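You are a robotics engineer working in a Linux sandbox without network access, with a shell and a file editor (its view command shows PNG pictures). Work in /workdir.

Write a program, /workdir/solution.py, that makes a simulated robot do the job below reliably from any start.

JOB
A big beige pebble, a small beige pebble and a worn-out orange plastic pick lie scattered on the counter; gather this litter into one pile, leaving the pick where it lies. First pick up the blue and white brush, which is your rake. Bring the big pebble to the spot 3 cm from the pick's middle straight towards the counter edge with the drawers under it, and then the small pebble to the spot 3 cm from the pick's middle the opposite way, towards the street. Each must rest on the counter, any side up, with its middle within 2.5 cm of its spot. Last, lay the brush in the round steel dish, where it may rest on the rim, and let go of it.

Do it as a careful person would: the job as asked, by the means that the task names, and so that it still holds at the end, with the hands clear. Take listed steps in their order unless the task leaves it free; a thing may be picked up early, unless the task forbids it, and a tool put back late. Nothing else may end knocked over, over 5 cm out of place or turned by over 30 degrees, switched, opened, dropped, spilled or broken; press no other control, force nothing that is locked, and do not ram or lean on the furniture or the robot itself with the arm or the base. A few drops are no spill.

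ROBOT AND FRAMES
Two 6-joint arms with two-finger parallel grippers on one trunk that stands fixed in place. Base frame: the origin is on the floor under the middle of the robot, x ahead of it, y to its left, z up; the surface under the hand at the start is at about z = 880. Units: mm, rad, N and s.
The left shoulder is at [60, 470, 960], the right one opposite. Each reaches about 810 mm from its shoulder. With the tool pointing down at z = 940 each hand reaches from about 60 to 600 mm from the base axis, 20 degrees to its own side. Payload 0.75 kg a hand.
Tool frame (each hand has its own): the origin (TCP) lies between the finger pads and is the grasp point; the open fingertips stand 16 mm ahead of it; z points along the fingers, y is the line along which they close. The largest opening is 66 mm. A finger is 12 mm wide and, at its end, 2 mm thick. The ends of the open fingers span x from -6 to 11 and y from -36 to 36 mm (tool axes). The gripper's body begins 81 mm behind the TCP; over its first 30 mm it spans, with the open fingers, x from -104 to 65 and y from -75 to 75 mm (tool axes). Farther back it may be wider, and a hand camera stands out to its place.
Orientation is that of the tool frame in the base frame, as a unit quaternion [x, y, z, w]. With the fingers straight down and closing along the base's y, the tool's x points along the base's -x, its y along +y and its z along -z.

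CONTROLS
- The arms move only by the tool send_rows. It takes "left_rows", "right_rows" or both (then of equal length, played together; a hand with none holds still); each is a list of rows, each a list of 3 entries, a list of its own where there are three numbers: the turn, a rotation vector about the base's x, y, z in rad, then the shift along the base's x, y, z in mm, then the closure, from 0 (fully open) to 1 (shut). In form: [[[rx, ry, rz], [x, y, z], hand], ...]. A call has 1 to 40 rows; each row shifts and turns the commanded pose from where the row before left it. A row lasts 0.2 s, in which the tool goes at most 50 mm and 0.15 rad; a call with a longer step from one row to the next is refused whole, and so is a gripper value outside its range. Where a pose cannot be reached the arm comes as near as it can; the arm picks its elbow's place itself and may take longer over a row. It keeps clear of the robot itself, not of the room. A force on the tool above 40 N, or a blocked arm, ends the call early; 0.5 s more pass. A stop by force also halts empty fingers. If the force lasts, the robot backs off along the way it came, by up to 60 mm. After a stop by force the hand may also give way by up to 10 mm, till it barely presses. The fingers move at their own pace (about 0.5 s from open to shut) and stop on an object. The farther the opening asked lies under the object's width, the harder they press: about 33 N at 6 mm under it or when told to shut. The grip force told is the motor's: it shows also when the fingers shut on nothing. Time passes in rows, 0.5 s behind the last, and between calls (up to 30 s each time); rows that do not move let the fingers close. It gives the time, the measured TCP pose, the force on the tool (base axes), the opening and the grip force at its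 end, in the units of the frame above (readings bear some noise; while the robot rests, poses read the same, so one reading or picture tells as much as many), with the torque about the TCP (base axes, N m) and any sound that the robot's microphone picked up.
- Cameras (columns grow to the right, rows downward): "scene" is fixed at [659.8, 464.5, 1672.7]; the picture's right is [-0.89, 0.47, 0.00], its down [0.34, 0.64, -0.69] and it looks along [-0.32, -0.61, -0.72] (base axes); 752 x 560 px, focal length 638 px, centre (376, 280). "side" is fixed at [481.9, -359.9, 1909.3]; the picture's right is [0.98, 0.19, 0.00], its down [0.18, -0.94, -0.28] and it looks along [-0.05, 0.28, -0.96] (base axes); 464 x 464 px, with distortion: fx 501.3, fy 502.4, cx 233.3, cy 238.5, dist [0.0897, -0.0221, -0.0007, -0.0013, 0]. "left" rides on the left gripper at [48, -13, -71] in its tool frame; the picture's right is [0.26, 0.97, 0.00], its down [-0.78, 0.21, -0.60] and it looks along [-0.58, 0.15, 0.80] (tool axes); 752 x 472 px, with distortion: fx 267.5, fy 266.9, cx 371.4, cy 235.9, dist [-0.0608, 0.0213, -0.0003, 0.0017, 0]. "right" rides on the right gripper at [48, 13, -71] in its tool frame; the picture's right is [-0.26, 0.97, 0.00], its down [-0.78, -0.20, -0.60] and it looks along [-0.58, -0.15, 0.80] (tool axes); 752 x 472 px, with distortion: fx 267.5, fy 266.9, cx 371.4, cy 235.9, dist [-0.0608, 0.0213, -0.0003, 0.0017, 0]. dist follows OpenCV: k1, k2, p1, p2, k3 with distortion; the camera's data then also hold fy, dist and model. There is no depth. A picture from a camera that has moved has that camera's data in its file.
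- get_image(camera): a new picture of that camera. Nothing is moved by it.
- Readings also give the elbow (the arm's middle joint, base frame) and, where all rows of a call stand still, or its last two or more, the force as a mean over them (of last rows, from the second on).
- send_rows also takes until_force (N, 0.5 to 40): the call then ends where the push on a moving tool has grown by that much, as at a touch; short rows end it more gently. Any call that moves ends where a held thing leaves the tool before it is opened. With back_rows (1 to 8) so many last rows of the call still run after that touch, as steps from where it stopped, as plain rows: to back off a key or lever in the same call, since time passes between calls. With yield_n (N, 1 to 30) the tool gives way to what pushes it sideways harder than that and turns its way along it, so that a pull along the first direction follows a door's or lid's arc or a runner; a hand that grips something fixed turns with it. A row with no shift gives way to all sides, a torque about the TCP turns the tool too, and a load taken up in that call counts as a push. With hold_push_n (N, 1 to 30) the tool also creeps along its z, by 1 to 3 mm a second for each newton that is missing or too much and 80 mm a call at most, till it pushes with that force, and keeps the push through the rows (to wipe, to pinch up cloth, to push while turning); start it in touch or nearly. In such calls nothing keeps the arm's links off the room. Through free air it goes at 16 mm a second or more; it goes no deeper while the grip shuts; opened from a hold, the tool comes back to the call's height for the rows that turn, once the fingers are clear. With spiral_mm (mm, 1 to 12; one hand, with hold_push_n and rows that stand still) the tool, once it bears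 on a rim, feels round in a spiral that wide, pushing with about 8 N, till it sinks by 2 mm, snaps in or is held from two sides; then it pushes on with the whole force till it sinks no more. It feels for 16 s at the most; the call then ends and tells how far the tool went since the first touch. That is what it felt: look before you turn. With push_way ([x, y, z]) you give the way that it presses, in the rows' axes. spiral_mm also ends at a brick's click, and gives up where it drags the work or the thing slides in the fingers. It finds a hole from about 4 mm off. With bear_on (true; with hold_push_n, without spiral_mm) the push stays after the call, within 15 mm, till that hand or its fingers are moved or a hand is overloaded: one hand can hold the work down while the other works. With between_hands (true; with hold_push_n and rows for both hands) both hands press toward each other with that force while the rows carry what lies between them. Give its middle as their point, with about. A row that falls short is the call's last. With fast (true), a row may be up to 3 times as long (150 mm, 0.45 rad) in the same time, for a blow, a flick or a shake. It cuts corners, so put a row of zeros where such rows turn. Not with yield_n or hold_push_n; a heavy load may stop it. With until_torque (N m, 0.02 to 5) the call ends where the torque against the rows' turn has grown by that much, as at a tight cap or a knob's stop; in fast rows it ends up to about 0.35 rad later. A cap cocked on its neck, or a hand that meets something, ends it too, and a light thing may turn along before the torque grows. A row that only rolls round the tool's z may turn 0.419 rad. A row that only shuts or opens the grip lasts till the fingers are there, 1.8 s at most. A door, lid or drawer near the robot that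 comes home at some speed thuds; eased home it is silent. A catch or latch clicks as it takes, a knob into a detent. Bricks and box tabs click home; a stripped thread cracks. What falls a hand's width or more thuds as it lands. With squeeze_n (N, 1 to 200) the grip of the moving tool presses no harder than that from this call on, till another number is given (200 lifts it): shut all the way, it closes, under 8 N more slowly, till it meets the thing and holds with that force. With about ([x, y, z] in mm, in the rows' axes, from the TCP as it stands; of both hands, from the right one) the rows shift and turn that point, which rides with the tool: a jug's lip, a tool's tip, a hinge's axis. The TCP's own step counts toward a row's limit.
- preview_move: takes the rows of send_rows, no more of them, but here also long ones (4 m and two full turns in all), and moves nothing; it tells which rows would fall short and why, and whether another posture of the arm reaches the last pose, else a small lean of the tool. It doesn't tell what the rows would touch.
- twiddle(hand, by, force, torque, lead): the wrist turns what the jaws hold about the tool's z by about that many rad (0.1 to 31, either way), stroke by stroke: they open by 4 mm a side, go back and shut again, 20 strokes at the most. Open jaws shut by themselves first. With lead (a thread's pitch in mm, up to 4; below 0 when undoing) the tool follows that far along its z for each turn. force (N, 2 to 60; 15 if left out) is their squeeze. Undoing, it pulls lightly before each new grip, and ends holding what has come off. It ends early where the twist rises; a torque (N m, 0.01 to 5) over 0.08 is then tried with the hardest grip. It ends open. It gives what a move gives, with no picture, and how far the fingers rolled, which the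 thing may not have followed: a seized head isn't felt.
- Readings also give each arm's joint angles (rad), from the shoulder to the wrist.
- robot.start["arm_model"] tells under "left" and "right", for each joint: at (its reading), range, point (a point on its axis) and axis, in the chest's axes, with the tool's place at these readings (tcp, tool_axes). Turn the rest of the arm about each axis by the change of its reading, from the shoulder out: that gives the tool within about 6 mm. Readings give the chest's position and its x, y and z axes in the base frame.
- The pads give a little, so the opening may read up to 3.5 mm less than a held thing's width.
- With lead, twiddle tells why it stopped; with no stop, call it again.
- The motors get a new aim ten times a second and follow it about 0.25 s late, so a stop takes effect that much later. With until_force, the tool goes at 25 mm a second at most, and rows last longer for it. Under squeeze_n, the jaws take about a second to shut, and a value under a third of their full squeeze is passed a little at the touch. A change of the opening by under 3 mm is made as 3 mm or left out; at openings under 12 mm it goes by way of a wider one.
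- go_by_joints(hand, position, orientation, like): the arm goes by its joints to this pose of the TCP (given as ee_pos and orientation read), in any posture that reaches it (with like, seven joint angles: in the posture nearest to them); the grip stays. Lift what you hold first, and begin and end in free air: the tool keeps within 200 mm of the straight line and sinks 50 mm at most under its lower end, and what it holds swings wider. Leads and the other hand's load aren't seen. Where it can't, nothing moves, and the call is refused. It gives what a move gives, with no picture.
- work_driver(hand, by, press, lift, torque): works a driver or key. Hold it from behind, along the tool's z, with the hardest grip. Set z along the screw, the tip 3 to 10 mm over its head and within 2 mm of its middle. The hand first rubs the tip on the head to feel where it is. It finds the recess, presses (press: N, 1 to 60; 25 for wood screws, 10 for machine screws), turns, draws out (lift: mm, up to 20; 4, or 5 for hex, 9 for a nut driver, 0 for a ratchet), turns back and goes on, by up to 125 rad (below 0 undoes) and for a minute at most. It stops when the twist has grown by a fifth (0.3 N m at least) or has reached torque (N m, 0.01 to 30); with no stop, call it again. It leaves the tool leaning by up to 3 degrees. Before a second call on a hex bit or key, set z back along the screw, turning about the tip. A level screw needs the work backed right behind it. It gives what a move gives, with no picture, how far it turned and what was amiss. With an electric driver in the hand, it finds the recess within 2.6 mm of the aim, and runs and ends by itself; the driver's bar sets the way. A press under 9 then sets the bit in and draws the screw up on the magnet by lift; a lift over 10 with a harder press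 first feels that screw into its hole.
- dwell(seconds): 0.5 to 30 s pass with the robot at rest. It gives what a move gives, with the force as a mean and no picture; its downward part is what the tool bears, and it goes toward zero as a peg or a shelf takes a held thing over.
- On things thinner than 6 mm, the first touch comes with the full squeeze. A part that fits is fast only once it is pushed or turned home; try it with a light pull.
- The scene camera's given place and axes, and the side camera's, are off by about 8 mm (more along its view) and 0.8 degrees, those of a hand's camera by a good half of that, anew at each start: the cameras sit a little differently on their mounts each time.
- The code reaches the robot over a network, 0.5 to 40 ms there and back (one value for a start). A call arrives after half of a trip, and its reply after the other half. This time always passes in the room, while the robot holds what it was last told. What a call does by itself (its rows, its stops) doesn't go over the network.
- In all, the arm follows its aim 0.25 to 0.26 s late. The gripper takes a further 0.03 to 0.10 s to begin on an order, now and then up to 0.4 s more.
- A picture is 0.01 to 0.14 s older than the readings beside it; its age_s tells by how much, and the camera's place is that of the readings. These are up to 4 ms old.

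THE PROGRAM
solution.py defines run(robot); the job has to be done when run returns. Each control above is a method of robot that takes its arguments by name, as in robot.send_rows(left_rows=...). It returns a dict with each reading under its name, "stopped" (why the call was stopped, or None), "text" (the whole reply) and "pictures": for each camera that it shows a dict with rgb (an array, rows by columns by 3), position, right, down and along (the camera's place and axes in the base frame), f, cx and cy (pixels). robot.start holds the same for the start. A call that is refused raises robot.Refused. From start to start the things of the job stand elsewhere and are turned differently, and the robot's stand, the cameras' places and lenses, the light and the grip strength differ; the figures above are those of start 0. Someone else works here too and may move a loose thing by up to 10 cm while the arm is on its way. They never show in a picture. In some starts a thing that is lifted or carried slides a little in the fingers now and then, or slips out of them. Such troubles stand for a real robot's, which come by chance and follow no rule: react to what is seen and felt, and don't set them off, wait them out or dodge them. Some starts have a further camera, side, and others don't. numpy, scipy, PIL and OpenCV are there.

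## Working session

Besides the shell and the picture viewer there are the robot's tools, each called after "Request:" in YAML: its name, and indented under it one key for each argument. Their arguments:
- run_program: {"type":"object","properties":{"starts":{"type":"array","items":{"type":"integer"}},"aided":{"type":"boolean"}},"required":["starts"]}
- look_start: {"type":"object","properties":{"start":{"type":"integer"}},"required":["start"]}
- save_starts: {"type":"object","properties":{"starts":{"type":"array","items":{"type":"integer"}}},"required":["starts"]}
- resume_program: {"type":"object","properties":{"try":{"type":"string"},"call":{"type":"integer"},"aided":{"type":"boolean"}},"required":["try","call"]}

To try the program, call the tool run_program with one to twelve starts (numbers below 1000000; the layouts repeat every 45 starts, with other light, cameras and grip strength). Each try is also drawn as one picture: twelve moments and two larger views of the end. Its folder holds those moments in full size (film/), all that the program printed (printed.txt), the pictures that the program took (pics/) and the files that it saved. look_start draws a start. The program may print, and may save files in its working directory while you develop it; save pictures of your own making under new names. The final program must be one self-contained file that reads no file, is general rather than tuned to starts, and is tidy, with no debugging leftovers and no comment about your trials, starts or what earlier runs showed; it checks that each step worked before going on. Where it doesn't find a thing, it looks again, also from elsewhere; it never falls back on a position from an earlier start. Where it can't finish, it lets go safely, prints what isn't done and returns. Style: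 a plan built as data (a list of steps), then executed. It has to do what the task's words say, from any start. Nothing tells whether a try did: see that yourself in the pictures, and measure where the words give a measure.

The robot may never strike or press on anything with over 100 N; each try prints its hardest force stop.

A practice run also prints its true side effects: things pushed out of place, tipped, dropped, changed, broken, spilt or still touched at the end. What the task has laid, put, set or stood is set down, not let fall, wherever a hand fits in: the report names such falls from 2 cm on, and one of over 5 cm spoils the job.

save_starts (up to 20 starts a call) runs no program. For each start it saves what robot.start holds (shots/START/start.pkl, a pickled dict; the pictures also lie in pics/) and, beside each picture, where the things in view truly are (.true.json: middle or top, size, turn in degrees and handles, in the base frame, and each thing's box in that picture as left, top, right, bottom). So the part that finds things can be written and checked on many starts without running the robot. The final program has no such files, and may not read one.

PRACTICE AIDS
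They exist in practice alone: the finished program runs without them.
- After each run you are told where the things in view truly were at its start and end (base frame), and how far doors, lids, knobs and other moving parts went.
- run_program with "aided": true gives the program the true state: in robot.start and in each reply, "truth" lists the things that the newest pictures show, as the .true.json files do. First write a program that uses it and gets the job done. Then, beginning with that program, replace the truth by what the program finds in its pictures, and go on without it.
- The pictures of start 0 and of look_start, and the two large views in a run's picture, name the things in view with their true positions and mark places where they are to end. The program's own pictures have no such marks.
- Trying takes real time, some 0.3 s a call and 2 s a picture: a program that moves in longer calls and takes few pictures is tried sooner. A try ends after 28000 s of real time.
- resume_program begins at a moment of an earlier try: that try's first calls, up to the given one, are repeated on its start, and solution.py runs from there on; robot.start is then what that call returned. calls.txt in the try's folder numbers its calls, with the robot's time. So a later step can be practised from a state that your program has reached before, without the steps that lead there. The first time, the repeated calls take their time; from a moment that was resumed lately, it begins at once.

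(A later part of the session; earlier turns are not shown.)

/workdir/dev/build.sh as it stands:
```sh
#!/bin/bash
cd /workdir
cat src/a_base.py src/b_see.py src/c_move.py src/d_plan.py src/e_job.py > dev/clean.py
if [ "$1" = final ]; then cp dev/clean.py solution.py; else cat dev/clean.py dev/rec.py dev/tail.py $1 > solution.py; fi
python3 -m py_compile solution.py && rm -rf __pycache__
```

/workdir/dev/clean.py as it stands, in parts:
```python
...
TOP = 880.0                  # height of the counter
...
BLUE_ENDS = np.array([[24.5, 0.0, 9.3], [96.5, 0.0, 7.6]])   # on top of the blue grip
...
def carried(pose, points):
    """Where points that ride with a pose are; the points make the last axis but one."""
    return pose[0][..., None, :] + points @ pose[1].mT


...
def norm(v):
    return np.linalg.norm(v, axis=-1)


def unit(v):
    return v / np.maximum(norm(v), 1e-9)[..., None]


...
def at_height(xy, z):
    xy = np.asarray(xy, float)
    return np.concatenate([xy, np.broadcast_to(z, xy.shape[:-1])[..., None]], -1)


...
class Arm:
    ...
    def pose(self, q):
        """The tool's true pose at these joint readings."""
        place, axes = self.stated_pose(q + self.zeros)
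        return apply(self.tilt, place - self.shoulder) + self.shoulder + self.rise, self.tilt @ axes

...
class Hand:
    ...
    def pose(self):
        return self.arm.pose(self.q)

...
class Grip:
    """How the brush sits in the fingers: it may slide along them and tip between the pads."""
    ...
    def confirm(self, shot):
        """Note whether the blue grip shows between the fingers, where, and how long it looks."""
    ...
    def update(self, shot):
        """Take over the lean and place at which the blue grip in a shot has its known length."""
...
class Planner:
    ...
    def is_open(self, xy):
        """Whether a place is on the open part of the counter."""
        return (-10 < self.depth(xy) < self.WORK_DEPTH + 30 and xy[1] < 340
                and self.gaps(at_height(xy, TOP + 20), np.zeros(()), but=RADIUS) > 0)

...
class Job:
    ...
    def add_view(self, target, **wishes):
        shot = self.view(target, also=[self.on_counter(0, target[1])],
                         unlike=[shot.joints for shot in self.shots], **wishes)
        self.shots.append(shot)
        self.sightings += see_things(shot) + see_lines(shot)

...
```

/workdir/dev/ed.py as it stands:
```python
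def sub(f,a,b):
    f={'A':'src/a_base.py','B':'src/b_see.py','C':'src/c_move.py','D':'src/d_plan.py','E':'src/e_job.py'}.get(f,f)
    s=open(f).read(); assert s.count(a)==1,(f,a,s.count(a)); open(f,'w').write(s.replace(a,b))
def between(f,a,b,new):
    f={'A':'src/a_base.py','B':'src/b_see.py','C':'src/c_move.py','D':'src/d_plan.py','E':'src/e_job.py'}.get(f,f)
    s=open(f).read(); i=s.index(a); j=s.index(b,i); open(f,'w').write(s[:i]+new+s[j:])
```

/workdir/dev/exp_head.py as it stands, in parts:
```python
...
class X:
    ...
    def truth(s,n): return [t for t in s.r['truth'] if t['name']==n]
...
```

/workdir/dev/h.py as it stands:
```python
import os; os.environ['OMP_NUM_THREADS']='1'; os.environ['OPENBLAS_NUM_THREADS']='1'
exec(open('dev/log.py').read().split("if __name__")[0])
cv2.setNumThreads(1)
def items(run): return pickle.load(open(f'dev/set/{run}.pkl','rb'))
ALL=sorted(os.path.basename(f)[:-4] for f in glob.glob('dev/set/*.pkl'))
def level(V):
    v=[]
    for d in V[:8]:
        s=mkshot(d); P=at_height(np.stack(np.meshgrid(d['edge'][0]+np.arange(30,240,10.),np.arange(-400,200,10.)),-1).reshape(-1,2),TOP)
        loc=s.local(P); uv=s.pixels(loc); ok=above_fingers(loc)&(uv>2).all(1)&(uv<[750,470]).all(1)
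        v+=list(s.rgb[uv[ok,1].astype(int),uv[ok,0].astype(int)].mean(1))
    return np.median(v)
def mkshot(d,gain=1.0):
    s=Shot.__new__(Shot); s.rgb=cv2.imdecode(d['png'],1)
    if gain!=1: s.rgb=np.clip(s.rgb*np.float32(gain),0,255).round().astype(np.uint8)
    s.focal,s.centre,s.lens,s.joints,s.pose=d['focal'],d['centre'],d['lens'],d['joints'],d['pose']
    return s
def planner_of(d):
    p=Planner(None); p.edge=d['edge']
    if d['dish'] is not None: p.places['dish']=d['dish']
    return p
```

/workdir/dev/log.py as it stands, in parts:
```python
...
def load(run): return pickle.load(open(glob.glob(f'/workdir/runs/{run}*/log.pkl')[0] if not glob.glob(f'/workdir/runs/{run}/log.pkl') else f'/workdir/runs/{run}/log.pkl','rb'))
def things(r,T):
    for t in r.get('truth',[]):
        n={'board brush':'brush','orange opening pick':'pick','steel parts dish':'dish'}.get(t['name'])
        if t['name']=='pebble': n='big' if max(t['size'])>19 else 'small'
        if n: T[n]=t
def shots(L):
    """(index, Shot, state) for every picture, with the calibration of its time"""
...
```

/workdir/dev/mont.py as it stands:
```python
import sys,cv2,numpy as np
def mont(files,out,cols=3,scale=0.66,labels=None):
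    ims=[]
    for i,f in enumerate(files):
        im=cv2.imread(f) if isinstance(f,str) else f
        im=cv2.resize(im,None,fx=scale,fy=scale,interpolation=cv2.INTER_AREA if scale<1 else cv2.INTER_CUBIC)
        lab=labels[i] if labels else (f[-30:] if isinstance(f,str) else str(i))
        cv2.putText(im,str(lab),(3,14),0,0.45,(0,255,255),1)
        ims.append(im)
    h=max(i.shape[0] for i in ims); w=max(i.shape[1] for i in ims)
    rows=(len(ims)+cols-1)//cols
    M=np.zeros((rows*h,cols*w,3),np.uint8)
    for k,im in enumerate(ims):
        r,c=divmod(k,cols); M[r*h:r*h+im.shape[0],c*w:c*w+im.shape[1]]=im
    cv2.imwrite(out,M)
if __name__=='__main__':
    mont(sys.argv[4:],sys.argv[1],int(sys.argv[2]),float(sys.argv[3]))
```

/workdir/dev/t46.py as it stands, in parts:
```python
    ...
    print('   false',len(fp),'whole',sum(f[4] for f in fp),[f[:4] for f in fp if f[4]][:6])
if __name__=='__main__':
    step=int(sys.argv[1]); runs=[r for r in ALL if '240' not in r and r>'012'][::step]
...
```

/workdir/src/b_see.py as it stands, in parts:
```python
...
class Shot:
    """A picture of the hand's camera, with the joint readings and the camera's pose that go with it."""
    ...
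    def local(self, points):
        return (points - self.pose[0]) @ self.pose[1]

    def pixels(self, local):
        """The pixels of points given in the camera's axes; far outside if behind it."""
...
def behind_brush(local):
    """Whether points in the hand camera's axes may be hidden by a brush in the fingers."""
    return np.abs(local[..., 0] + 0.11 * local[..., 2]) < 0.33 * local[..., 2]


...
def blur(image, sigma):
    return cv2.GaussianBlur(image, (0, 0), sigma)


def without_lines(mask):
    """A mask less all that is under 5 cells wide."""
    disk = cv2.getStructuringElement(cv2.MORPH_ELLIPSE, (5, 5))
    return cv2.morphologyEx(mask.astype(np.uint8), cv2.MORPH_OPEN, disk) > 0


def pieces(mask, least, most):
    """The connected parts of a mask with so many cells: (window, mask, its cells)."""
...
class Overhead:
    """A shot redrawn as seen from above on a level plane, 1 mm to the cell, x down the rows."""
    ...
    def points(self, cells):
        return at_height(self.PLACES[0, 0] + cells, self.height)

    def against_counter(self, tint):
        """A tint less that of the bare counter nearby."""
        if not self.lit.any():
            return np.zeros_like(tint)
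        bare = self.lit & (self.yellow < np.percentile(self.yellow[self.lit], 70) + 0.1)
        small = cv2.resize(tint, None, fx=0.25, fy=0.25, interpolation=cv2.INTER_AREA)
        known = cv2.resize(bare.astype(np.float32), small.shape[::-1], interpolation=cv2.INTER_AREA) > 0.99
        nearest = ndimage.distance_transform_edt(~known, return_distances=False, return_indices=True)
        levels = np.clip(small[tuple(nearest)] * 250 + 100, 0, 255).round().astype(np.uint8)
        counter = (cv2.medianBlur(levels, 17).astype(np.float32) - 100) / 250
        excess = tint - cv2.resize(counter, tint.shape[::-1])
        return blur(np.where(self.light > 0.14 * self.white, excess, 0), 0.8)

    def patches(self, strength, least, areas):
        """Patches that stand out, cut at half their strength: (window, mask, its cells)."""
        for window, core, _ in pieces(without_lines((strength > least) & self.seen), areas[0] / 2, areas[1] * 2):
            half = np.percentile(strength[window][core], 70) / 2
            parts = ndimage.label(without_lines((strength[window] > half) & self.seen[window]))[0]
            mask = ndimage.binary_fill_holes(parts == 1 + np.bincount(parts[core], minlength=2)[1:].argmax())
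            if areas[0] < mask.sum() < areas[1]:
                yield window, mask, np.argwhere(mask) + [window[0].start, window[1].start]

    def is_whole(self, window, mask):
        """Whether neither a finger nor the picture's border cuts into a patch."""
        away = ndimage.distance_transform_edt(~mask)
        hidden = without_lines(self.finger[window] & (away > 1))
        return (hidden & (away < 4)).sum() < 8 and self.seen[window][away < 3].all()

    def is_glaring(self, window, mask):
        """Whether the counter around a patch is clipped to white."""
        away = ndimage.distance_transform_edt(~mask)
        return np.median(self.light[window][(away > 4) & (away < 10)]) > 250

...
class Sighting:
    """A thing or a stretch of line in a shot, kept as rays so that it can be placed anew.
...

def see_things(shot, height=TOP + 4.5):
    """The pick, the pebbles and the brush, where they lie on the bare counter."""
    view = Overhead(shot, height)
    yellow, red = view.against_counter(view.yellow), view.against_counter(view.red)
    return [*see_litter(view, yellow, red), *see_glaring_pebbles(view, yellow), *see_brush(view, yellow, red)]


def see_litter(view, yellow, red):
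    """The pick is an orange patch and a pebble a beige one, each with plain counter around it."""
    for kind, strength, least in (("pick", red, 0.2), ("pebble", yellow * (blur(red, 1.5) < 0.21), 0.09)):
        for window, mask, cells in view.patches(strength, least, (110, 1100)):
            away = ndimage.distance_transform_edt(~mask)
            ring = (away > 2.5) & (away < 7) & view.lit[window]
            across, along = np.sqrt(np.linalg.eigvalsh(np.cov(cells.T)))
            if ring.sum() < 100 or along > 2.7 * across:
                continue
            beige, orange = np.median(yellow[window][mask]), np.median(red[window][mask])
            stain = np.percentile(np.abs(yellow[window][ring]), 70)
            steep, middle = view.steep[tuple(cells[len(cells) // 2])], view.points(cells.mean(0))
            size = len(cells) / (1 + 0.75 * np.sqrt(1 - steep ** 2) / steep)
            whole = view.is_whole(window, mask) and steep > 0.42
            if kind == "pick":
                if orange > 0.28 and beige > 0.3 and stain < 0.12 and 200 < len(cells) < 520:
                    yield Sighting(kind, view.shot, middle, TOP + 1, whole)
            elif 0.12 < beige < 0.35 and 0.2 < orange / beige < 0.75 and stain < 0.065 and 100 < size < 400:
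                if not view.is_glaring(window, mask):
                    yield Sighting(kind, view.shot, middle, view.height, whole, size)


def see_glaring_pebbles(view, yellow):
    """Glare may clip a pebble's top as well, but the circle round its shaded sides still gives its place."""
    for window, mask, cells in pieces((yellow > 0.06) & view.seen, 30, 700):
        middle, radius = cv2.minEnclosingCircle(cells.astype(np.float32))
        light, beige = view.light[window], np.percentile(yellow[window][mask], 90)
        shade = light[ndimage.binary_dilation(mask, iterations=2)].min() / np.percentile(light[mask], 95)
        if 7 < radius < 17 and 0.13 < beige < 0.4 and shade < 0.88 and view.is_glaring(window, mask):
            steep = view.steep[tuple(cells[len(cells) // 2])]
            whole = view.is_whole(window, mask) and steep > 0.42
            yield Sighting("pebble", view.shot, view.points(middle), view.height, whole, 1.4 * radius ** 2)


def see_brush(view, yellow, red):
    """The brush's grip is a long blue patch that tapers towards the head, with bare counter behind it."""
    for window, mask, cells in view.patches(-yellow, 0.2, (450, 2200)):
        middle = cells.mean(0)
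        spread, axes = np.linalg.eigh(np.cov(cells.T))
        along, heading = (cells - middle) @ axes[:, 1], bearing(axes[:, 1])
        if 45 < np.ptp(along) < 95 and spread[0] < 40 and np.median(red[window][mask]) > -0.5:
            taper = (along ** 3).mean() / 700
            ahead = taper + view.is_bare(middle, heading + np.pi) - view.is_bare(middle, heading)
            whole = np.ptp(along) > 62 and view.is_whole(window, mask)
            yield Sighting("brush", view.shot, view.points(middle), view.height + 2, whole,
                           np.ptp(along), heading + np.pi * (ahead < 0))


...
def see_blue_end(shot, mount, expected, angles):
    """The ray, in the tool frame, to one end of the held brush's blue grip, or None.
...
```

View /workdir/view/a.png

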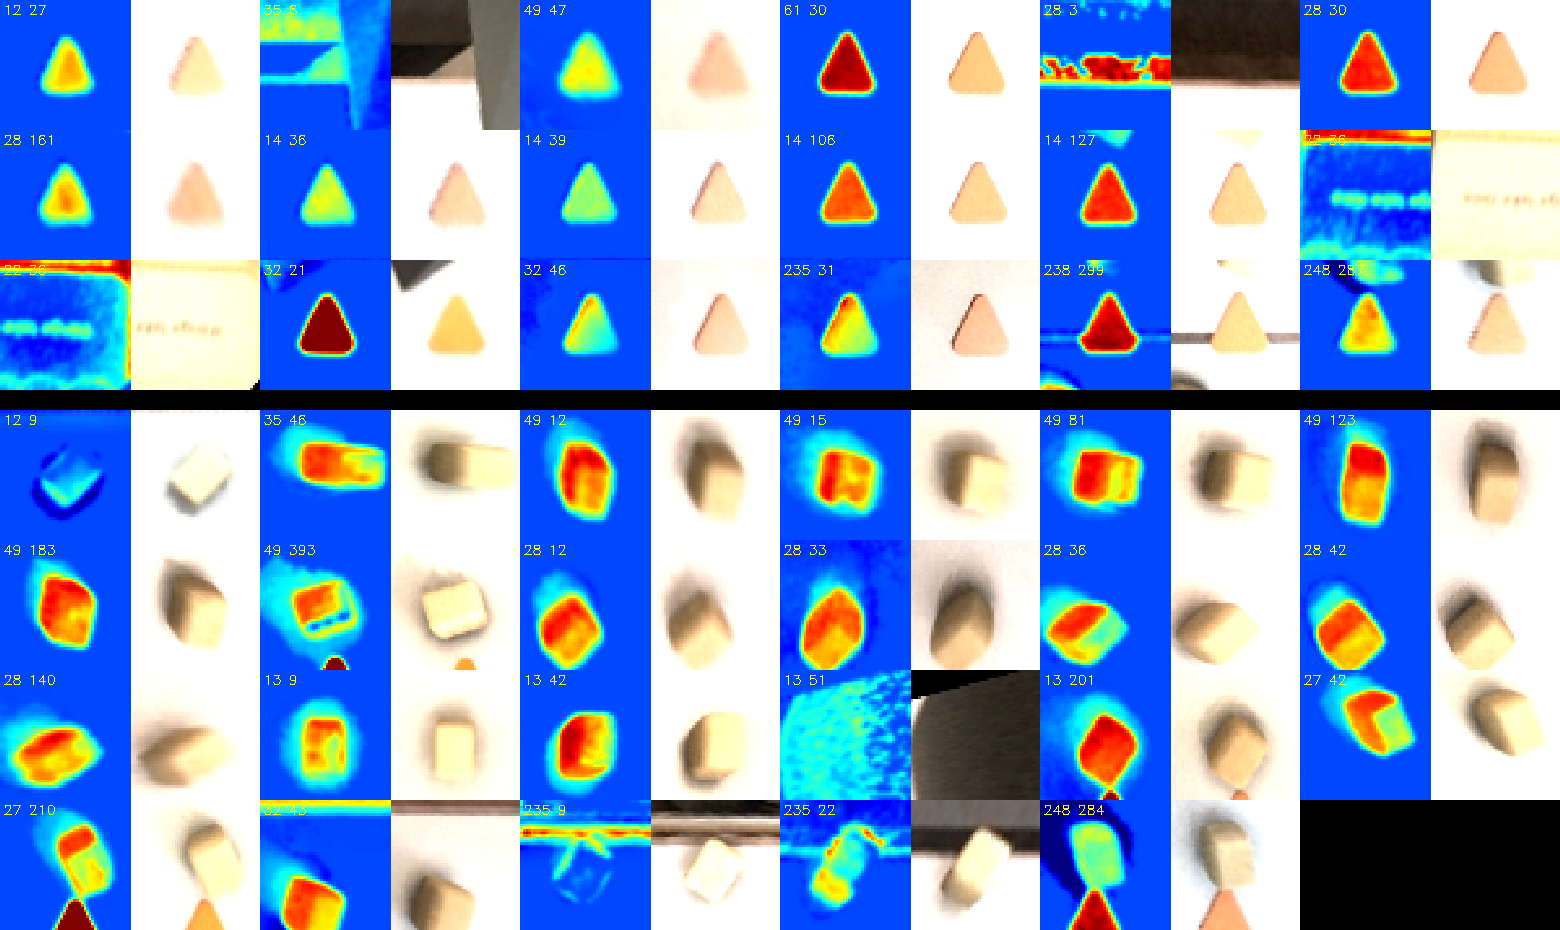

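```bash
cd /workdir; cat > dev/t50.py <<'E'
exec(open('dev/h.py').read())
from multiprocessing import Pool
def one(a):
    run,lev=a; V=items(run); g=1.0 if '240' in run else lev/level(V); out=[]
    for d in V:
        s=mkshot(d,g); p=planner_of(d); v=Overhead(s,TOP+4.5); y=v.against_counter(v.yellow); r=v.against_counter(v.red)
        for window,mask,cells in pieces((y>0.06)&v.seen,30,1500):
            c=v.points(cells.mean(0))[:2]
            if not p.is_open(c) or not v.is_glaring(window,mask) or (d['grip'] and behind_brush(s.local(at_height(c,TOP)))): continue
            name=min(('big','small','pick'),key=lambda n:norm(d['truth'][n]['centre'][:2]-c) if n in d['truth'] else 999)
            t=np.array(d['truth'][name]['centre'][:2]) if name in d['truth'] else c*0
            if norm(t-c)>18: name='other'
            st=v.steep[tuple(cells[len(cells)//2])]
            if st<0.42: continue
            out.append(dict(run=run,lev=lev,i=d['i'],name=name,t=t-v.PLACES[0,0]-[window[0].start,window[1].start],mask=mask,y=y[window].copy(),r=r[window].copy(),l=v.light[window].copy(),steep=st,ray=unit(c-s.pose[0][:2]),whole=v.is_whole(window,mask)))
    return out
runs=[r for r in ALL if '240' not in r and r>'012']
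with Pool(2) as P: R=sum(P.map(one,[(r,(265,300,340)[k%3]) for k,r in enumerate(runs)]+[('020_start240',0)],1),[])
pickle.dump(R,open('dev/glare.pkl','wb')); print(len(R))
E
time python3 dev/t50.py; cat > dev/t51.py <<'E'
exec(open('dev/h.py').read())
R=pickle.load(open('dev/glare.pkl','rb')); np.set_printoptions(precision=2)
F={}
for d in R:
    if not d['whole']: continue
    y,m,l=d['y'],d['mask'],d['l']; peak=np.percentile(y[m],90); m=m&(y>0.36*peak); cells=np.argwhere(m).astype(np.float32)
    c,rad=cv2.minEnclosingCircle(cells); tri=cv2.minEnclosingTriangle(cells[:,None])[0]+1e-3
    lb=blur(l,1.2); cot=np.sqrt(1-d['steep']**2)/d['steep']
    lat=np.ptp(cells@[d['ray'][1],-d['ray'][0]])
    F.setdefault(d['name'],[]).append([peak,len(cells),rad,len(cells)/tri,lb[m].min()/np.median(lb[m]),lb[m].min(),rad**2/(1+0.3*cot),lat,(c-d['t'])@d['ray'],cot,np.median(d['r'][m])/np.median(y[m]),len(cells)/rad**2])
print('peak area rad trifill shade min size lat bias cot red fill')
for k,v in F.items():
    v=np.array(v); print(k,len(v)); print(np.percentile(v,[2,10,50,90,98],axis=0))
    if k in('big','small'): print('  fit rad2',np.polyfit(v[:,9],v[:,2]**2,1))
E
python3 dev/t51.py
```

```text
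2117
peak area rad trifill shade min size lat bias cot red fill
big 425
[[  0.13  51.48   6.87   0.4    0.39  79.47  40.71   8.17 -12.75   0.16   0.35   0.71]
 [  0.18 114.2   10.37   0.56   0.46  92.79  82.81  15.57  -8.61   0.35   0.41   0.98]
 [  0.26 302.    12.68   0.65   0.64 128.15 128.49  21.25  -0.48   1.02   0.5    1.86]
 [  0.32 517.4   15.68   0.73   0.85 183.63 179.53  23.71   7.22   1.66   0.6    2.46]
 [  0.36 625.28  19.65   0.82   0.91 215.39 236.32  25.09  11.62   2.03   0.67   2.63]]
  fit rad2 [ 55.88 117.45]
pick 421
[[  0.17 215.2   10.45   0.84   0.72 143.26  71.42  18.04 -14.26   0.14   0.46   1.87]
 [  0.41 275.    11.49   0.92   0.91 164.08  98.19  19.3  -11.6    0.29   0.63   2.  ]
 [  0.74 329.    12.68   0.96   0.96 199.07 127.97  21.69  -2.59   0.78   0.72   2.07]
 [  0.86 351.    13.     0.99   0.98 239.02 151.24  23.73   4.8    1.44   0.77   2.15]
 [  0.92 359.    13.16   1.     0.99 252.48 159.53  24.21   8.25   2.06   0.81   2.25]]
small 395
[[  0.14  52.     6.1    0.49   0.41  77.2   26.32   9.99 -13.49   0.22   0.28   0.91]
 [  0.19  88.     7.62   0.62   0.47  90.82  42.04  12.56  -9.35   0.5    0.36   1.17]
 [  0.26 214.    10.     0.67   0.66 123.64  78.93  16.37  -1.85   1.14   0.49   2.04]
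 [  0.31 332.6   12.54   0.76   0.84 178.9  115.28  18.53   4.63   1.73   0.59   2.53]
 [  0.34 395.12  14.45   0.84   0.93 218.56 136.8   20.4    7.83   2.05   0.66   2.74]]
  fit rad2 [28.66 73.56]
other 391
[[   0.07   31.8     4.97    0.36    0.54   83.26   16.24    2.51 -175.41    0.21    0.3     0.06]
 [   0.07   35.      5.61    0.52    0.74  117.14   23.52    4.66  -24.57    0.46    0.43    0.15]
 [   0.09   71.     11.73    0.73    0.94  196.29  102.41   14.21   74.14    1.23    0.65    0.69]
 [   0.27  399.     41.5     1.      0.98  260.82 1186.37   42.43  226.17    1.96    1.62    1.84]
 [   0.49 1067.     82.91    1.89    0.99  266.41 6138.48   86.84  403.05    2.12    1.98    2.38]]
real	1m6.403s
user	1m58.552s
sys	0m6.480s
```

```bash
cd /workdir; python3 - <<'E'
exec(open('dev/ed.py').read())
between('B','def see_things(shot','def see_brush(','''def see_things(shot, height=TOP + 4.5):
    """The pick, the pebbles and the brush, where they lie on the bare counter."""
    view = Overhead(shot, height)
    yellow, red = view.against_counter(view.yellow), view.against_counter(view.red)
    return [found for see in (see_litter, see_glaring_pebbles, see_brush) for found in see(view, yellow, red)]


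def see_litter(view, yellow, red):
    """The pick is an orange patch and a pebble a beige one, each with plain counter around it."""
    for kind, strength, least in (("pick", red, 0.2), ("pebble", yellow * (blur(red, 1.5) < 0.21), 0.09)):
        for window, mask, cells in view.patches(strength, least, (110, 1100)):
            away = ndimage.distance_transform_edt(~mask)
            ring = (away > 2.5) & (away < 7) & view.lit[window]
            across, along = np.sqrt(np.linalg.eigvalsh(np.cov(cells.T)))
            if ring.sum() < 100 or along > 2.7 * across:
                continue
            beige, orange = np.median(yellow[window][mask]), np.median(red[window][mask])
            stain = np.percentile(np.abs(yellow[window][ring]), 70)
            slant, middle = view.slant(cells), view.points(cells.mean(0))
            size, whole = len(cells) / (1 + 0.75 * slant), view.is_whole(window, mask) and slant < 2.15
            if kind == "pick":
                if orange > 0.28 and beige > 0.3 and stain < 0.12 and 200 < len(cells) < 520:
                    yield Sighting(kind, view.shot, middle, TOP + 1, whole)
            elif 0.12 < beige < 0.35 and 0.2 < orange / beige < 0.75 and stain < 0.065 and 100 < size < 400:
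                if not view.is_glaring(window, mask):
                    yield Sighting(kind, view.shot, middle, view.height, whole, size)


def see_glaring_pebbles(view, yellow, red):
    """Glare may clip a pebble's top, but the circle round its sides is left. A pale triangle is the pick."""
    off_pick = view.seen & ~ndimage.binary_dilation(red > 0.23, iterations=3)
    for window, mask, cells in pieces((yellow > 0.06) & off_pick, 50, 1100):
        beige = np.percentile(yellow[window][mask], 90)
        if 0.15 < beige < 0.38 and view.is_glaring(window, mask):
            clear = cells[yellow[window][mask] > 0.4 * beige].astype(np.float32)
            middle, radius = cv2.minEnclosingCircle(clear)
            triangle = cv2.minEnclosingTriangle(clear[:, None])[0]
            slant = view.slant(cells)
            size, whole = 2.5 * radius ** 2 / (1 + 0.42 * slant), view.is_whole(window, mask) and slant < 2.15
            if 100 < size < 480 and 0.25 * triangle < len(clear) < max(0.82 * triangle, 150):
                yield Sighting("pebble", view.shot, view.points(middle), view.height, whole, size)


''')
sub('B','''    def against_counter(self, tint):''','''    def slant(self, cells):
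        """How far a thing 1 mm high is drawn out along the plane at these cells."""
        return np.sqrt(self.steep[tuple(cells[len(cells) // 2])] ** -2.0 - 1)

    def against_counter(self, tint):''')
sub('B','''        for window, core, _ in pieces(without_lines((strength > least) & self.seen), areas[0] / 2, areas[1] * 2):
''','''        strong = without_lines((strength > least) & self.seen)
        for window, core, _ in pieces(strong, areas[0] / 2, areas[1] * 2):
''')
E
dev/build.sh; time python3 dev/t46.py 3 r 0 250 290 340
```

```text
real240 big n24 any 1.00 whole 1.00 err 3.5/6.1 bias -3.0 | small n18 any 0.78 whole 0.78 err 5.8/8.6 bias -5.1 | pick n24 any 0.71 whole 0.67 err 1.2/2.5 bias -1.0 | brush n16 any 1.00 whole 1.00 err 4.5/6.3 bias -1.7
   ratio low [(2.25, 10, 4, 'start240')] flips 1 [('020_start240', 180)]
   false 5 whole 4 [('020_start240', 49, 'pebble', array([375., -96.])), ('020_start240', 132, 'pebble', array([378., -95.])), ('020_start240', 138, 'pebble', array([378., -92.])), ('020_start240', 192, 'pebble', array([383., -97.]))]
0 big n126 any 0.96 whole 0.94 err 2.8/5.5 bias 0.3 | small n121 any 0.99 whole 0.99 err 2.5/6.0 bias -1.0 | pick n118 any 0.95 whole 0.93 err 0.6/4.3 bias -0.3 | brush n99 any 0.86 whole 0.83 err 3.8/9.0 bias 0.9
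   ratio low [(1.48, 8, 9, 'start32'), (1.51, 6, 5, 'start34'), (1.54, 9, 10, 'start13'), (1.57, 6, 8, 'start3'), (1.57, 9, 9, 'start49')] flips 2 [('012_start12', 40), ('012_start61', 48)]
   false 5 whole 1 [('020_start248', 287, 'pebble', array([558., -16.]))]
250 big n126 any 0.94 whole 0.92 err 2.9/6.0 bias 0.2 | small n121 any 0.98 whole 0.98 err 2.8/6.7 bias -1.2 | pick n118 any 0.92 whole 0.91 err 0.7/4.1 bias -0.4 | brush n99 any 0.86 whole 0.83 err 3.7/8.9 bias 1.0
   ratio low [(1.26, 2, 9, 'start235'), (1.49, 6, 8, 'start3'), (1.55, 6, 5, 'start34'), (1.55, 6, 8, 'start3'), (1.56, 10, 12, 'start13')] flips 1 [('012_start12', 40)]
   false 23 whole 5 [('012_start35', 6, 'pebble', array([ 225., -170.])), ('012_start49', 44, 'pebble', array([ 423., -162.])), ('013_start28', 3, 'pick', array([ 228., -438.])), ('020_start238', 299, 'pebble', array([542., -99.])), ('020_start248', 27, 'pebble', array([ 387., -266.]))]
290 big n126 any 0.94 whole 0.92 err 3.2/6.3 bias -0.9 | small n121 any 0.93 whole 0.92 err 3.6/7.2 bias -2.1 | pick n118 any 0.87 whole 0.86 err 0.7/5.0 bias -0.4 | brush n99 any 0.86 whole 0.83 err 3.7/8.9 bias 0.9
   ratio low [(1.35, 8, 9, 'start13'), (1.36, 2, 8, 'start235'), (1.48, 8, 10, 'start27'), (1.54, 9, 6, 'start14'), (1.55, 11, 8, 'start28')] flips 1 [('012_start12', 40)]
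   false 37 whole 12 [('012_start35', 6, 'pebble', array([ 224., -170.])), ('012_start49', 47, 'pebble', array([ 420., -161.])), ('012_start49', 53, 'pebble', array([490., 192.])), ('012_start49', 81, 'pebble', array([495., 159.])), ('012_start61', 30, 'pebble', array([457., -83.])), ('013_start28', 3, 'pick', array([ 227., -438.]))]
340 big n126 any 0.90 whole 0.89 err 3.7/8.0 bias -2.3 | small n121 any 0.86 whole 0.85 err 4.5/8.2 bias -3.5 | pick n118 any 0.86 whole 0.84 err 0.7/5.0 bias -0.4 | brush n99 any 0.86 whole 0.83 err 3.8/9.3 bias 0.8
   ratio low [(1.17, 6, 1, 'start34'), (1.28, 7, 10, 'start238'), (1.36, 5, 5, 'start248'), (1.48, 5, 7, 'start3'), (1.5, 8, 7, 'start49')] flips 4 [('012_start12', 40), ('012_start12', 108), ('020_start238', 27), ('020_start248', 24)]
   false 73 whole 40 [('012_start35', 43, 'pebble', array([493., 131.])), ('012_start35', 344, 'pebble', array([ 490., -368.])), ('012_start49', 3, 'pebble', array([ 491., -278.])), ('012_start49', 12, 'pebble', array([489., 174.])), ('012_start49', 15, 'pebble', array([491., 184.])), ('012_start49', 15, 'pebble', array([520., 174.]))]
real	1m46.315s
user	3m3.001s
sys	0m17.985s
```

```bash
cd /workdir; python3 - <<'E'
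exec(open('dev/ed.py').read())
between('B','def see_glaring_pebbles(','def see_brush(','''def see_glaring_pebbles(view, yellow):
    """Glare may clip a pebble's top, but the circle round its sides is left. A pale triangle is the pick."""
    off_pick = view.seen & ~ndimage.binary_dilation(yellow > 0.48, iterations=4)
    for window, mask, cells in pieces((yellow > 0.06) & off_pick, 50, 1100):
        beige = np.percentile(yellow[window][mask], 90)
        if 0.15 < beige < 0.38 and view.is_glaring(window, mask):
            clear = cells[yellow[window][mask] > 0.4 * beige].astype(np.float32)
            middle, radius = cv2.minEnclosingCircle(clear)
            triangle = cv2.minEnclosingTriangle(clear[:, None])[0]
            slant = view.slant(cells)
            size, whole = 2.5 * radius ** 2 / (1 + 0.42 * slant), view.is_whole(window, mask) and slant < 2.15
            if 100 < size < 480 and 0.75 * radius ** 2 < len(clear) < max(0.8 * triangle, 150):
                yield Sighting("pebble", view.shot, view.points(middle), view.height, whole, size)


''')
sub('B','''    return [found for see in (see_litter, see_glaring_pebbles, see_brush) for found in see(view, yellow, red)]
''','''    return [*see_litter(view, yellow, red), *see_glaring_pebbles(view, yellow), *see_brush(view, yellow, red)]
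''')
E
dev/build.sh; time python3 dev/t46.py 3 r 290 340;  python3 dev/t49.py 290 fp a; python3 dev/t49.py 340 fp b; python3 -c "
import cv2,numpy as np
a,b=cv2.imread('view/a.png'),cv2.imread('view/b.png'); cv2.imwrite('view/a.png',np.vstack([a,np.zeros((20,a.shape[1],3),np.uint8),b]))"
```

```text
real240 big n24 any 1.00 whole 1.00 err 3.5/6.1 bias -3.0 | small n18 any 0.78 whole 0.78 err 5.8/8.6 bias -5.1 | pick n24 any 0.71 whole 0.67 err 1.2/2.5 bias -1.0 | brush n16 any 1.00 whole 1.00 err 4.5/6.3 bias -1.7
   ratio low [(2.25, 10, 4, 'start240')] flips 1 [('020_start240', 180)]
   false 1 whole 1 [('020_start240', 67, 'pebble', array([382., -93.]))]
290 big n126 any 0.91 whole 0.90 err 3.2/6.4 bias -0.9 | small n121 any 0.93 whole 0.92 err 3.6/7.2 bias -2.1 | pick n118 any 0.87 whole 0.86 err 0.7/5.0 bias -0.4 | brush n99 any 0.86 whole 0.83 err 3.7/8.9 bias 0.9
   ratio low [(1.41, 2, 8, 'start235'), (1.48, 8, 10, 'start27'), (1.5, 8, 10, 'start238'), (1.54, 9, 6, 'start14'), (1.57, 6, 6, 'start248')] flips 1 [('012_start12', 40)]
   false 14 whole 2 [('012_start35', 6, 'pebble', array([ 224., -170.])), ('013_start28', 3, 'pick', array([ 227., -438.]))]
340 big n126 any 0.85 whole 0.83 err 3.8/8.0 bias -2.4 | small n121 any 0.86 whole 0.85 err 4.5/8.2 bias -3.4 | pick n118 any 0.86 whole 0.84 err 0.7/5.0 bias -0.4 | brush n99 any 0.86 whole 0.83 err 3.8/9.3 bias 0.8
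   ratio low [(0.0, 0, 6, 'start235'), (1.17, 6, 1, 'start34'), (1.28, 7, 10, 'start238'), (1.36, 5, 5, 'start248'), (1.56, 6, 6, 'start35')] flips 4 [('012_start12', 40), ('012_start12', 108), ('020_start238', 27), ('020_start248', 24)]
   false 26 whole 7 [('012_start49', 18, 'pebble', array([518., 176.])), ('012_start49', 56, 'pebble', array([522., 172.])), ('012_start49', 183, 'pebble', array([526., 174.])), ('012_start61', 6, 'pebble', array([ 279., -240.])), ('014_start13', 39, 'pebble', array([577., 124.])), ('015_start32', 46, 'pebble', array([ 367., -150.]))]
real	0m56.055s
user	1m37.429s
sys	0m4.350s
```

View /workdir/view/a.png

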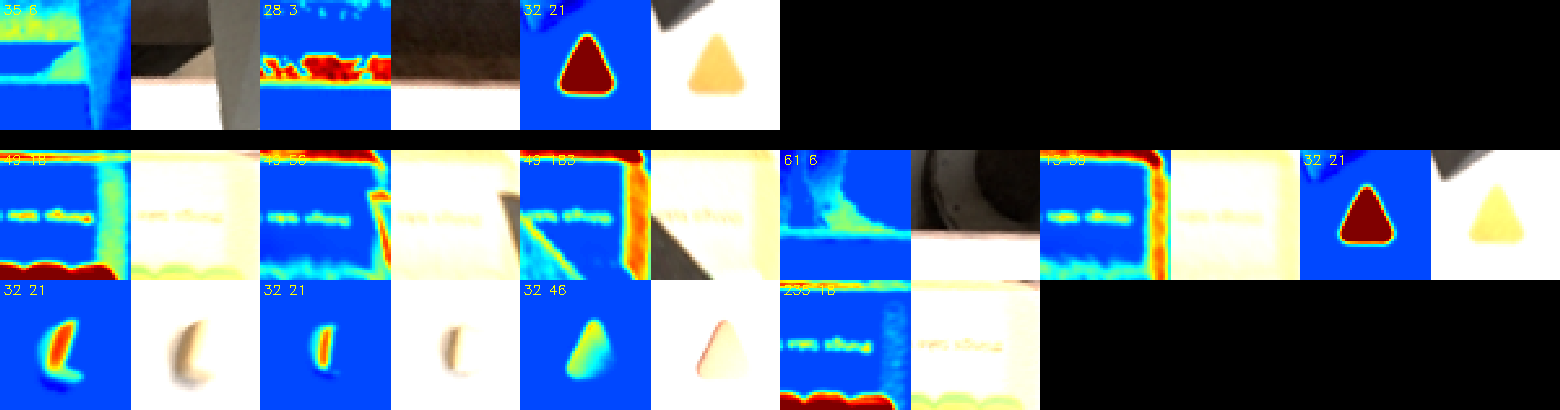

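```bash
cd /workdir; python3 - <<'E'
exec(open('dev/ed.py').read())
sub('B','''        if 0.15 < beige < 0.38 and view.is_glaring(window, mask):''','''        if 0.15 < beige < 0.38 and view.light[window][mask].min() < 220 and view.is_glaring(window, mask):''')
sub('E','''unlike=[shot.joints for shot in self.shots], **wishes)''','''unlike=[shot.joints for shot in self.shots[-18:]], **wishes)''')
E
dev/build.sh
cat > dev/mkheld.py <<'E'
exec(open('dev/log.py').read().split("if __name__")[0])
out={}
for d in sorted(glob.glob('runs/01[2-9]_*/log.pkl')+glob.glob('runs/02*_*/log.pkl')):
    run=d.split('/')[1]; L=load(run)
    try: SH=shots(L)
    except Exception as e: continue
    T={}; truth={}
    for i,(n,k,r) in enumerate(L):
        things(r,T); truth[i]=T.get('brush')
    V=[]; prev=None
    for i,s,st in SH:
        if st and st['grip']:
            s.rgb=s.rgb[120:320,300:440].copy(); s.centre=s.centre-[300,120]
            first=L[i-1][0]=='send_rows' and L[i-1][1]['right_rows'][0][2]<1 and L[i-1][1]['right_rows'][-1][2]==1
            V.append(dict(i=i,shot=vars(s),grip=st['grip'],first=first,truth=truth[i]))
    out[run]=V
pickle.dump(out,open('dev/held.pkl','wb')); print(len(out),sum(map(len,out.values())))
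E
python3 dev/mkheld.py; ls -la dev/held.pkl
```

```text
47 1172
-rw-r--r-- 1 agent agent 99506490 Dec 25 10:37 dev/held.pkl
```

```bash
cd /workdir; cat > dev/t52.py <<'E'
exec(open('dev/h.py').read())
H=pickle.load(open('dev/held.pkl','rb'))
def far_new(shot,mount,expected,angles,lo=-8,hi=2.5,db=0.06,dr=1.15,rank=1,sig=1.0):
    x, y, z = expected - mount[0]
    reach, pitch = np.hypot(x, z), np.arctan2(z, -x) + angles
    across = np.arange(lo, hi, 0.5)
    strip = np.stack(np.broadcast_arrays(-np.cos(pitch)[:, None], (y + across) / reach, np.sin(pitch)[:, None]), -1)
    u, v = np.moveaxis(shot.pixels(reach * strip @ mount[1]).astype(np.float32), -1, 0)
    red, _, blue = ndimage.gaussian_filter(cv2.remap(shot.rgb, u, v, cv2.INTER_LINEAR).astype(float), (3, sig, 0)).T
    ends, lanes = 12 + np.gradient(red - 0.5 * blue, axis=1)[:, 12:-12].argmax(1), np.arange(len(across))
    blueness = (blue - red) / (blue + red + 20)
    ok = (blueness[lanes, ends - 12] > blueness[lanes, ends + 12] + db) & (red[lanes, ends + 12] > dr * red[lanes, ends - 12])
    if ok.sum() < 3: return None
    end = np.sort(ends[ok])[-1-rank]
    return np.array([-np.cos(pitch[end]), 0.0, np.sin(pitch[end])])
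def mk(d,gain=1):
    s=Shot.__new__(Shot); vars(s).update(d['shot'])
    if gain!=1: s.rgb=np.clip(s.rgb*float(gain),0,255).astype(np.uint8)
    return s
def series(run,f,gain=1):
    out=[]; g=None
    for d in H[run]:
        s=mk(d,gain)
        if g is None or d['first'] or d['grip'][2]!=g.height:
            g=Grip.__new__(Grip); g.mount=s.mount; g.lean,g.at,g.height,g.span=d['grip']; g.span=72.; g.blind_looks=0; g.confirmed=False
            if f:
                def rays(shot,leeway,g=g):
                    near,far=carried(g.pose,BLUE_ENDS)
                    return see_blue_end(shot,g.mount,near,np.arange(-0.12,0.15,0.001)),f(shot,g.mount,far,np.arange(1.5*leeway,-leeway,-0.001))
                g.rays=rays
            g.confirm(s); out.append((d['i'],np.degrees(g.lean),g.at,2,g.span)); continue
        g.update(s); out.append((d['i'],np.degrees(g.lean),g.at,g.blind_looks>0,g.span))
    return np.array(out,float)
def score(f,gain=1,show=False):
    J=[];B=[];SP=[];bad=[]
    for run in H:
        if len(H[run])<3: continue
        A=series(run,f,gain); m=A[1:,3]!=2; dj=np.diff(A[:,1])[m]; J+=list(dj); B+=list(A[A[:,3]!=2,3]); SP+=list(A[A[:,3]==2,4])
        bad+=[(run[1:].replace('start',''),int(i),round(float(x),1)) for i,x in zip(A[1:,0][m],dj) if abs(x)>1.5]
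    J=np.abs(J); print('jump p50 %.2f p90 %.2f p97 %.2f n>1.5: %d blind %.3f'%(*np.percentile(J,[50,90,97]),(J>1.5).sum(),np.mean(B)),'span',np.percentile(SP,[0,10,50,90,100]),'unset',sum(s==72 for s in SP))
    if show: print(bad)
if __name__=='__main__':
    from functools import partial
    score(None,1,True)
    score(far_new,1,True)
    for k in (dict(db=0.04),dict(db=0.09),dict(rank=2),dict(dr=1.3),dict(sig=1.6),dict(hi=1)): print(k,end=' '); score(partial(far_new,**k))
    score(None,1.8); score(far_new,1.8)
E
python3 dev/t52.py
```

```text
jump p50 0.07 p90 1.01 p97 3.90 n>1.5: 102 blind 0.082 span [70.5 71.3 72.4 75.1 76. ] unset 7
[('12_12', 183, 2.9), ('12_12', 188, 2.3), ('12_12', 235, 2.4), ('12_29', 162, 2.1), ('12_29', 242, 2.4), ('12_29', 246, 5.5), ('12_33', 81, 5.6), ('12_33', 86, 2.9), ('12_33', 104, 4.4), ('12_33', 136, 2.6), ('12_33', 194, 3.7), ('12_33', 224, 7.1), ('12_35', 107, 2.9), ('12_35', 189, 2.0), ('12_35', 264, 3.4), ('12_35', 309, 2.1), ('12_35', 332, 2.4), ('12_35', 344, 2.4), ('12_44', 221, 2.1), ('12_44', 226, 4.2), ('12_44', 247, 4.1), ('12_44', 252, 5.5), ('12_44', 384, 4.1), ('12_44', 439, -2.9), ('12_44', 465, 3.9), ('12_64', 216, 1.6), ('12_64', 259, 2.3), ('12_64', 263, 2.7), ('12_7', 130, 3.0), ('12_7', 231, 3.0), ('12_7', 334, 2.7), ('12_7', 364, 3.2), ('12_7', 475, 1.5), ('12_7', 479, 3.0), ('13_28', 117, -3.0), ('13_38', 201, -2.2), ('14_13', 206, 4.4), ('14_15', 124, 9.6), ('14_15', 127, -8.2), ('15_0', 134, -2.4), ('15_21', 103, 3.6), ('15_21', 123, 3.7), ('15_21', 154, 1.6), ('15_21', 209, 3.1), ('15_21', 232, 3.0), ('15_21', 351, 2.3), ('15_21', 355, 2.0), ('15_22', 88, 1.8), ('15_22', 115, 2.8), ('15_22', 146, 2.3), ('15_22', 173, 4.3), ('15_22', 198, 2.4), ('15_22', 203, 4.0), ('15_22', 307, 2.7), ('15_24', 126, 6.8),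 ('15_24', 183, 7.3), ('15_24', 188, 2.2), ('15_24', 206, 2.3), ('15_24', 210, 3.9), ('15_31', 106, 2.1), ('15_31', 230, 2.9), ('18_14', 84, -2.3), ('18_3', 122, -3.5), ('19_3', 85, -4.7), ('20_229', 103, 2.1), ('20_229', 161, 8.6), ('20_229', 374, 2.3), ('20_229', 409, 6.0), ('20_235', 92, 4.1), ('20_235', 97, 2.4), ('20_235', 119, 4.8), ('20_235', 146, 2.4), ('20_235', 154, 2.4), ('20_235', 215, 2.7), ('20_235', 320, 2.8), ('20_236', 98, 14.2), ('20_236', 101, 1.6), ('20_236', 106, 2.3), ('20_236', 132, 4.8), ('20_236', 222, 3.2), ('20_236', 245, 5.8), ('20_236', 272, 3.3), ('20_236', 311, 4.9), ('20_236', 370, 3.2), ('20_238', 114, -3.5), ('20_238', 271, -2.3), ('20_244', 100, 5.7), ('20_244', 647, -4.3), ('20_244', 653, 4.3), ('20_244', 658, -4.4), ('20_244', 678, 4.5), ('20_244', 692, -4.5), ('20_248', 114, 3.6), ('20_248', 135, 2.3), ('20_248', 265, 4.1), ('20_248', 268, 4.3), ('20_248', 271, 6.4), ('20_248', 284, 2.8), ('20_248', 376, 2.6), ('20_248', 381, 2.0), ('20_248', 399, 2.2), ('20_248', 411, 2.4)]
jump p50 0.07 p90 1.63 p97 4.08 n>1.5: 116 blind 0.031 span [70.7 71.  72.3 74.9 76. ] unset 5
[('12_12', 183, 2.9), ('12_12', 188, 2.4), ('12_12', 235, 2.4), ('12_29', 75, -8.8), ('12_29', 78, 9.1), ('12_29', 162, 2.2), ('12_29', 242, 2.4), ('12_29', 246, 5.3), ('12_33', 81, 5.3), ('12_33', 86, 3.1), ('12_33', 104, 4.2), ('12_33', 136, 2.6), ('12_33', 194, 3.6), ('12_33', 224, 7.1), ('12_35', 107, 3.0), ('12_35', 189, 1.9), ('12_35', 264, 3.4), ('12_35', 309, 2.0), ('12_35', 332, 2.3), ('12_35', 344, 2.6), ('12_44', 221, 1.8), ('12_44', 226, 4.3), ('12_44', 247, 4.1), ('12_44', 252, 5.3), ('12_44', 384, 4.1), ('12_44', 439, -2.9), ('12_44', 465, 3.8), ('12_64', 259, 2.3), ('12_64', 263, 2.6), ('12_64', 267, 6.3), ('12_7', 130, 3.0), ('12_7', 231, 3.0), ('12_7',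 334, 2.7), ('12_7', 364, 3.2), ('12_7', 475, 1.6), ('12_7', 479, 3.0), ('13_28', 117, -2.9), ('13_38', 201, -2.2), ('14_13', 206, 4.5), ('14_15', 115, 2.0), ('14_15', 118, -2.0), ('14_15', 307, -1.6), ('15_0', 134, -2.4), ('15_21', 103, 3.7), ('15_21', 123, 3.5), ('15_21', 154, 1.6), ('15_21', 209, 2.9), ('15_21', 232, 3.1), ('15_21', 351, 2.2), ('15_21', 355, 2.0), ('15_22', 88, 1.7), ('15_22', 115, 3.0), ('15_22', 146, 2.4), ('15_22', 173, 4.4), ('15_22', 198, 2.4), ('15_22', 203, 4.0), ('15_22', 307, 2.8), ('15_24', 126, 6.7), ('15_24', 183, 7.2), ('15_24', 188, 2.3), ('15_24', 206, 2.1), ('15_24', 210, 4.0), ('15_31', 106, 2.1), ('15_31', 230, 2.8), ('15_32', 103, -8.6), ('15_32', 106, 8.8), ('15_34', 110, -3.6), ('15_34', 115, 3.7), ('18_14', 84, -2.4), ('18_3', 122, -3.5), ('19_3', 85, -4.6), ('19_34', 187, 1.5), ('19_34', 199, -7.4), ('19_34', 203, 7.4), ('20_229', 103, 2.0), ('20_229', 161, 8.6), ('20_229', 374, 2.3), ('20_229', 409, 5.9), ('20_231', 98, -7.2), ('20_231', 103, 7.2), ('20_235', 92, 4.0), ('20_235', 97, 2.5), ('20_235', 119, 4.8), ('20_235', 146, 2.4), ('20_235', 154, 2.3), ('20_235', 215, 2.8), ('20_235', 320, 2.7), ('20_236', 98, 14.2), ('20_236', 106, 2.2), ('20_236', 132, 4.7), ('20_236', 222, 3.3), ('20_236', 245, 5.9), ('20_236', 272, 3.4), ('20_236', 311, 5.0), ('20_236', 370, 3.2), ('20_236', 377, 1.5), ('20_238', 114, -3.5), ('20_238', 194, -3.2), ('20_238', 199, 3.2), ('20_238', 271, -2.3), ('20_244', 318, 2.3), ('20_244', 341, -2.0), ('20_244', 352, 1.7), ('20_244', 744, -1.6), ('20_248', 114, 3.6), ('20_248', 135, 2.3), ('20_248', 265, 4.3), ('20_248', 268, 4.2), ('20_248', 271, 6.5), ('20_248', 284, 2.7), ('20_248', 292, 5.2), ('20_248', 310, -5.9), ('20_248', 376, 2.6), ('20_248', 381, 2.0), ('20_248', 399, 2.2), ('20_248', 411, 2.4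)]
{'db': 0.04} jump p50 0.07 p90 2.04 p97 4.42 n>1.5: 124 blind 0.021 span [70.7 71.  72.3 74.9 76. ] unset 5
{'db': 0.09} jump p50 0.07 p90 1.43 p97 3.75 n>1.5: 108 blind 0.048 span [68.  70.9 72.  74.9 76. ] unset 5
{'rank': 2} jump p50 0.07 p90 2.10 p97 4.03 n>1.5: 128 blind 0.031 span [70.7 71.  72.3 74.7 76. ] unset 5
{'dr': 1.3} jump p50 0.07 p90 2.05 p97 4.08 n>1.5: 130 blind 0.050 span [70.7 71.  72.3 74.9 76. ] unset 5
{'sig': 1.6} jump p50 0.07 p90 1.60 p97 3.98 n>1.5: 115 blind 0.036 span [70.7 70.9 72.3 74.7 76. ] unset 5
{'hi': 1} jump p50 0.07 p90 1.62 p97 3.99 n>1.5: 114 blind 0.036 span [70.7 70.9 72.3 74.9 76. ] unset 5
jump p50 0.10 p90 3.67 p97 9.09 n>1.5: 185 blind 0.249 span [68.  70.4 71.6 74.1 76. ] unset 11
jump p50 0.16 p90 4.69 p97 8.62 n>1.5: 224 blind 0.108 span [68.  70.3 71.5 73.9 76. ] unset 7
```

```bash
cd /workdir; cat > dev/t53.py <<'E'
exec(open('dev/t52.py').read().split("if __name__")[0])
rows=[]
for run in H:
    if len(H[run])<3: continue
    A=series(run,None); B=series(run,far_new); prev=None
    for k,d in enumerate(H[run]):
        s=mk(d); g=Grip.__new__(Grip); g.mount=s.mount; g.lean,g.at,g.height,g.span=np.radians(B[k,1]),B[k,2],d['grip'][2],72
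        n=g.rays(s,0.075)[0]; p=np.nan if n is None else np.arctan2(n[2],-n[0])
        if A[k,3]!=2 and prev is not None: rows.append((A[k,1]-A[k-1,1],B[k,1]-B[k-1,1],1000*(p-prev),A[k,3]+B[k,3]+A[k-1,3]+B[k-1,3]))
        prev=p
R=np.array(rows); print('near nan',np.isnan(R[:,2]).mean())
still=(abs(R[:,0])<0.4)&(abs(R[:,1])<0.4)&(R[:,3]==0); print('still',still.sum(),np.nanpercentile(abs(R[still,2]),[50,90,97,99,100]))
real=(abs(R[:,0])>1.2)&(abs(R[:,0]-R[:,1])<0.6); print(R[real][:,[0,2]][np.argsort(abs(R[real,2]))].round(1).tolist())
false=(abs(R[:,0]-R[:,1])>1.5); print(R[false][:,:3].round(1).tolist())
E
python3 dev/t53.py
```

```text
near nan 0.0036463081130355514
still 750 [ 1.   2.   2.5  4.5 14. ]
[[1.6, -2.0], [1.5, -5.0], [2.1, -6.0], [1.6, -6.0], [-3.0, 6.0], [-2.2, 6.0], [1.8, -7.0], [2.1, -7.0], [2.3, -7.0], [1.6, -7.0], [1.5, -7.0], [1.4, -8.0], [2.4, -8.0], [2.3, -8.0], [2.3, -8.0], [2.0, -8.0], [2.2, -8.0], [2.0, -9.0], [2.8, -9.0], [2.3, -9.0], [2.1, -9.0], [2.1, -9.0], [2.4, -9.0], [2.2, -9.0], [2.3, -9.0], [2.4, -10.0], [2.4, -10.0], [2.6, -10.0], [-2.3, 10.0], [2.7, -10.0], [2.1, -10.0], [2.4, -10.0], [2.4, -10.0], [-2.3, 10.0], [2.3, -11.0], [3.1, -11.0], [2.6, -11.0], [2.9, -11.0], [3.0, -11.0], [2.3, -11.0], [3.0, -12.0], [2.4, -12.0], [2.7, -12.0], [2.8, -12.0], [-2.4, 12.0], [2.4, -12.0], [3.4, -13.0], [3.6, -13.0], [3.0, -13.0], [2.9, -13.0], [2.9, -13.0], [2.7, -13.0], [2.9, -13.0], [3.2, -13.0], [2.7, -13.0], [-2.9, 13.0], [2.0, -14.0], [2.4, -14.0], [2.3, -14.0], [4.0, -14.0], [3.0, -14.0], [2.8, -14.0], [3.9, -15.0], [3.6, -15.0], [3.3, -15.0], [3.7, -16.0], [-3.5, 16.0], [4.1, -16.0], [4.1, -16.0], [4.4, -16.0], [3.7, -16.0], [4.1, -16.0], [-3.5, 16.0], [4.3, -17.0], [3.9, -17.0], [4.4, -17.0], [3.2, -17.0], [4.1, -18.0], [3.2, -19.0], [4.2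, -19.0], [4.8, -20.0], [4.3, -20.0], [14.2, -21.0], [4.9, -21.0], [-4.7, 21.0], [4.8, -21.0], [5.5, -22.0], [5.6, -24.0], [6.4, -25.0], [6.0, -25.0], [5.5, -25.0], [7.1, -27.0], [6.8, -28.0], [5.8, -29.0], [7.3, -30.0], [8.6, -33.0]]
[[0.4, -8.8, -3.0], [0.0, 9.1, 0.0], [0.0, 6.3, -30.0], [0.0, 2.0, 1.0], [-0.0, -2.0, -2.0], [9.6, 0.0, 0.0], [-8.2, -1.0, 0.0], [-1.5, 0.1, 0.0], [-0.1, -8.6, 0.0], [0.1, 8.8, 3.0], [0.1, -3.6, 3.0], [0.1, 3.7, 0.0], [0.1, -7.4, 1.0], [-0.1, 7.4, -1.0], [-0.1, -7.2, -1.0], [0.1, 7.2, 1.0], [1.4, -0.2, -8.0], [-0.1, 1.5, 0.0], [-0.2, -3.2, -1.0], [0.0, 3.2, 2.0], [5.7, 0.1, 0.0], [0.0, 2.3, -1.0], [0.0, -2.0, 0.0], [0.0, 1.7, -1.0], [-4.3, 0.2, 0.0], [4.3, 0.0, 1.0], [-4.4, -0.0, -1.0], [4.5, 0.2, 0.0], [-4.5, -0.2, 0.0], [0.0, -1.6, 2.0], [0.0, 5.2, -17.0], [-0.4, -5.9, 21.0]]
```

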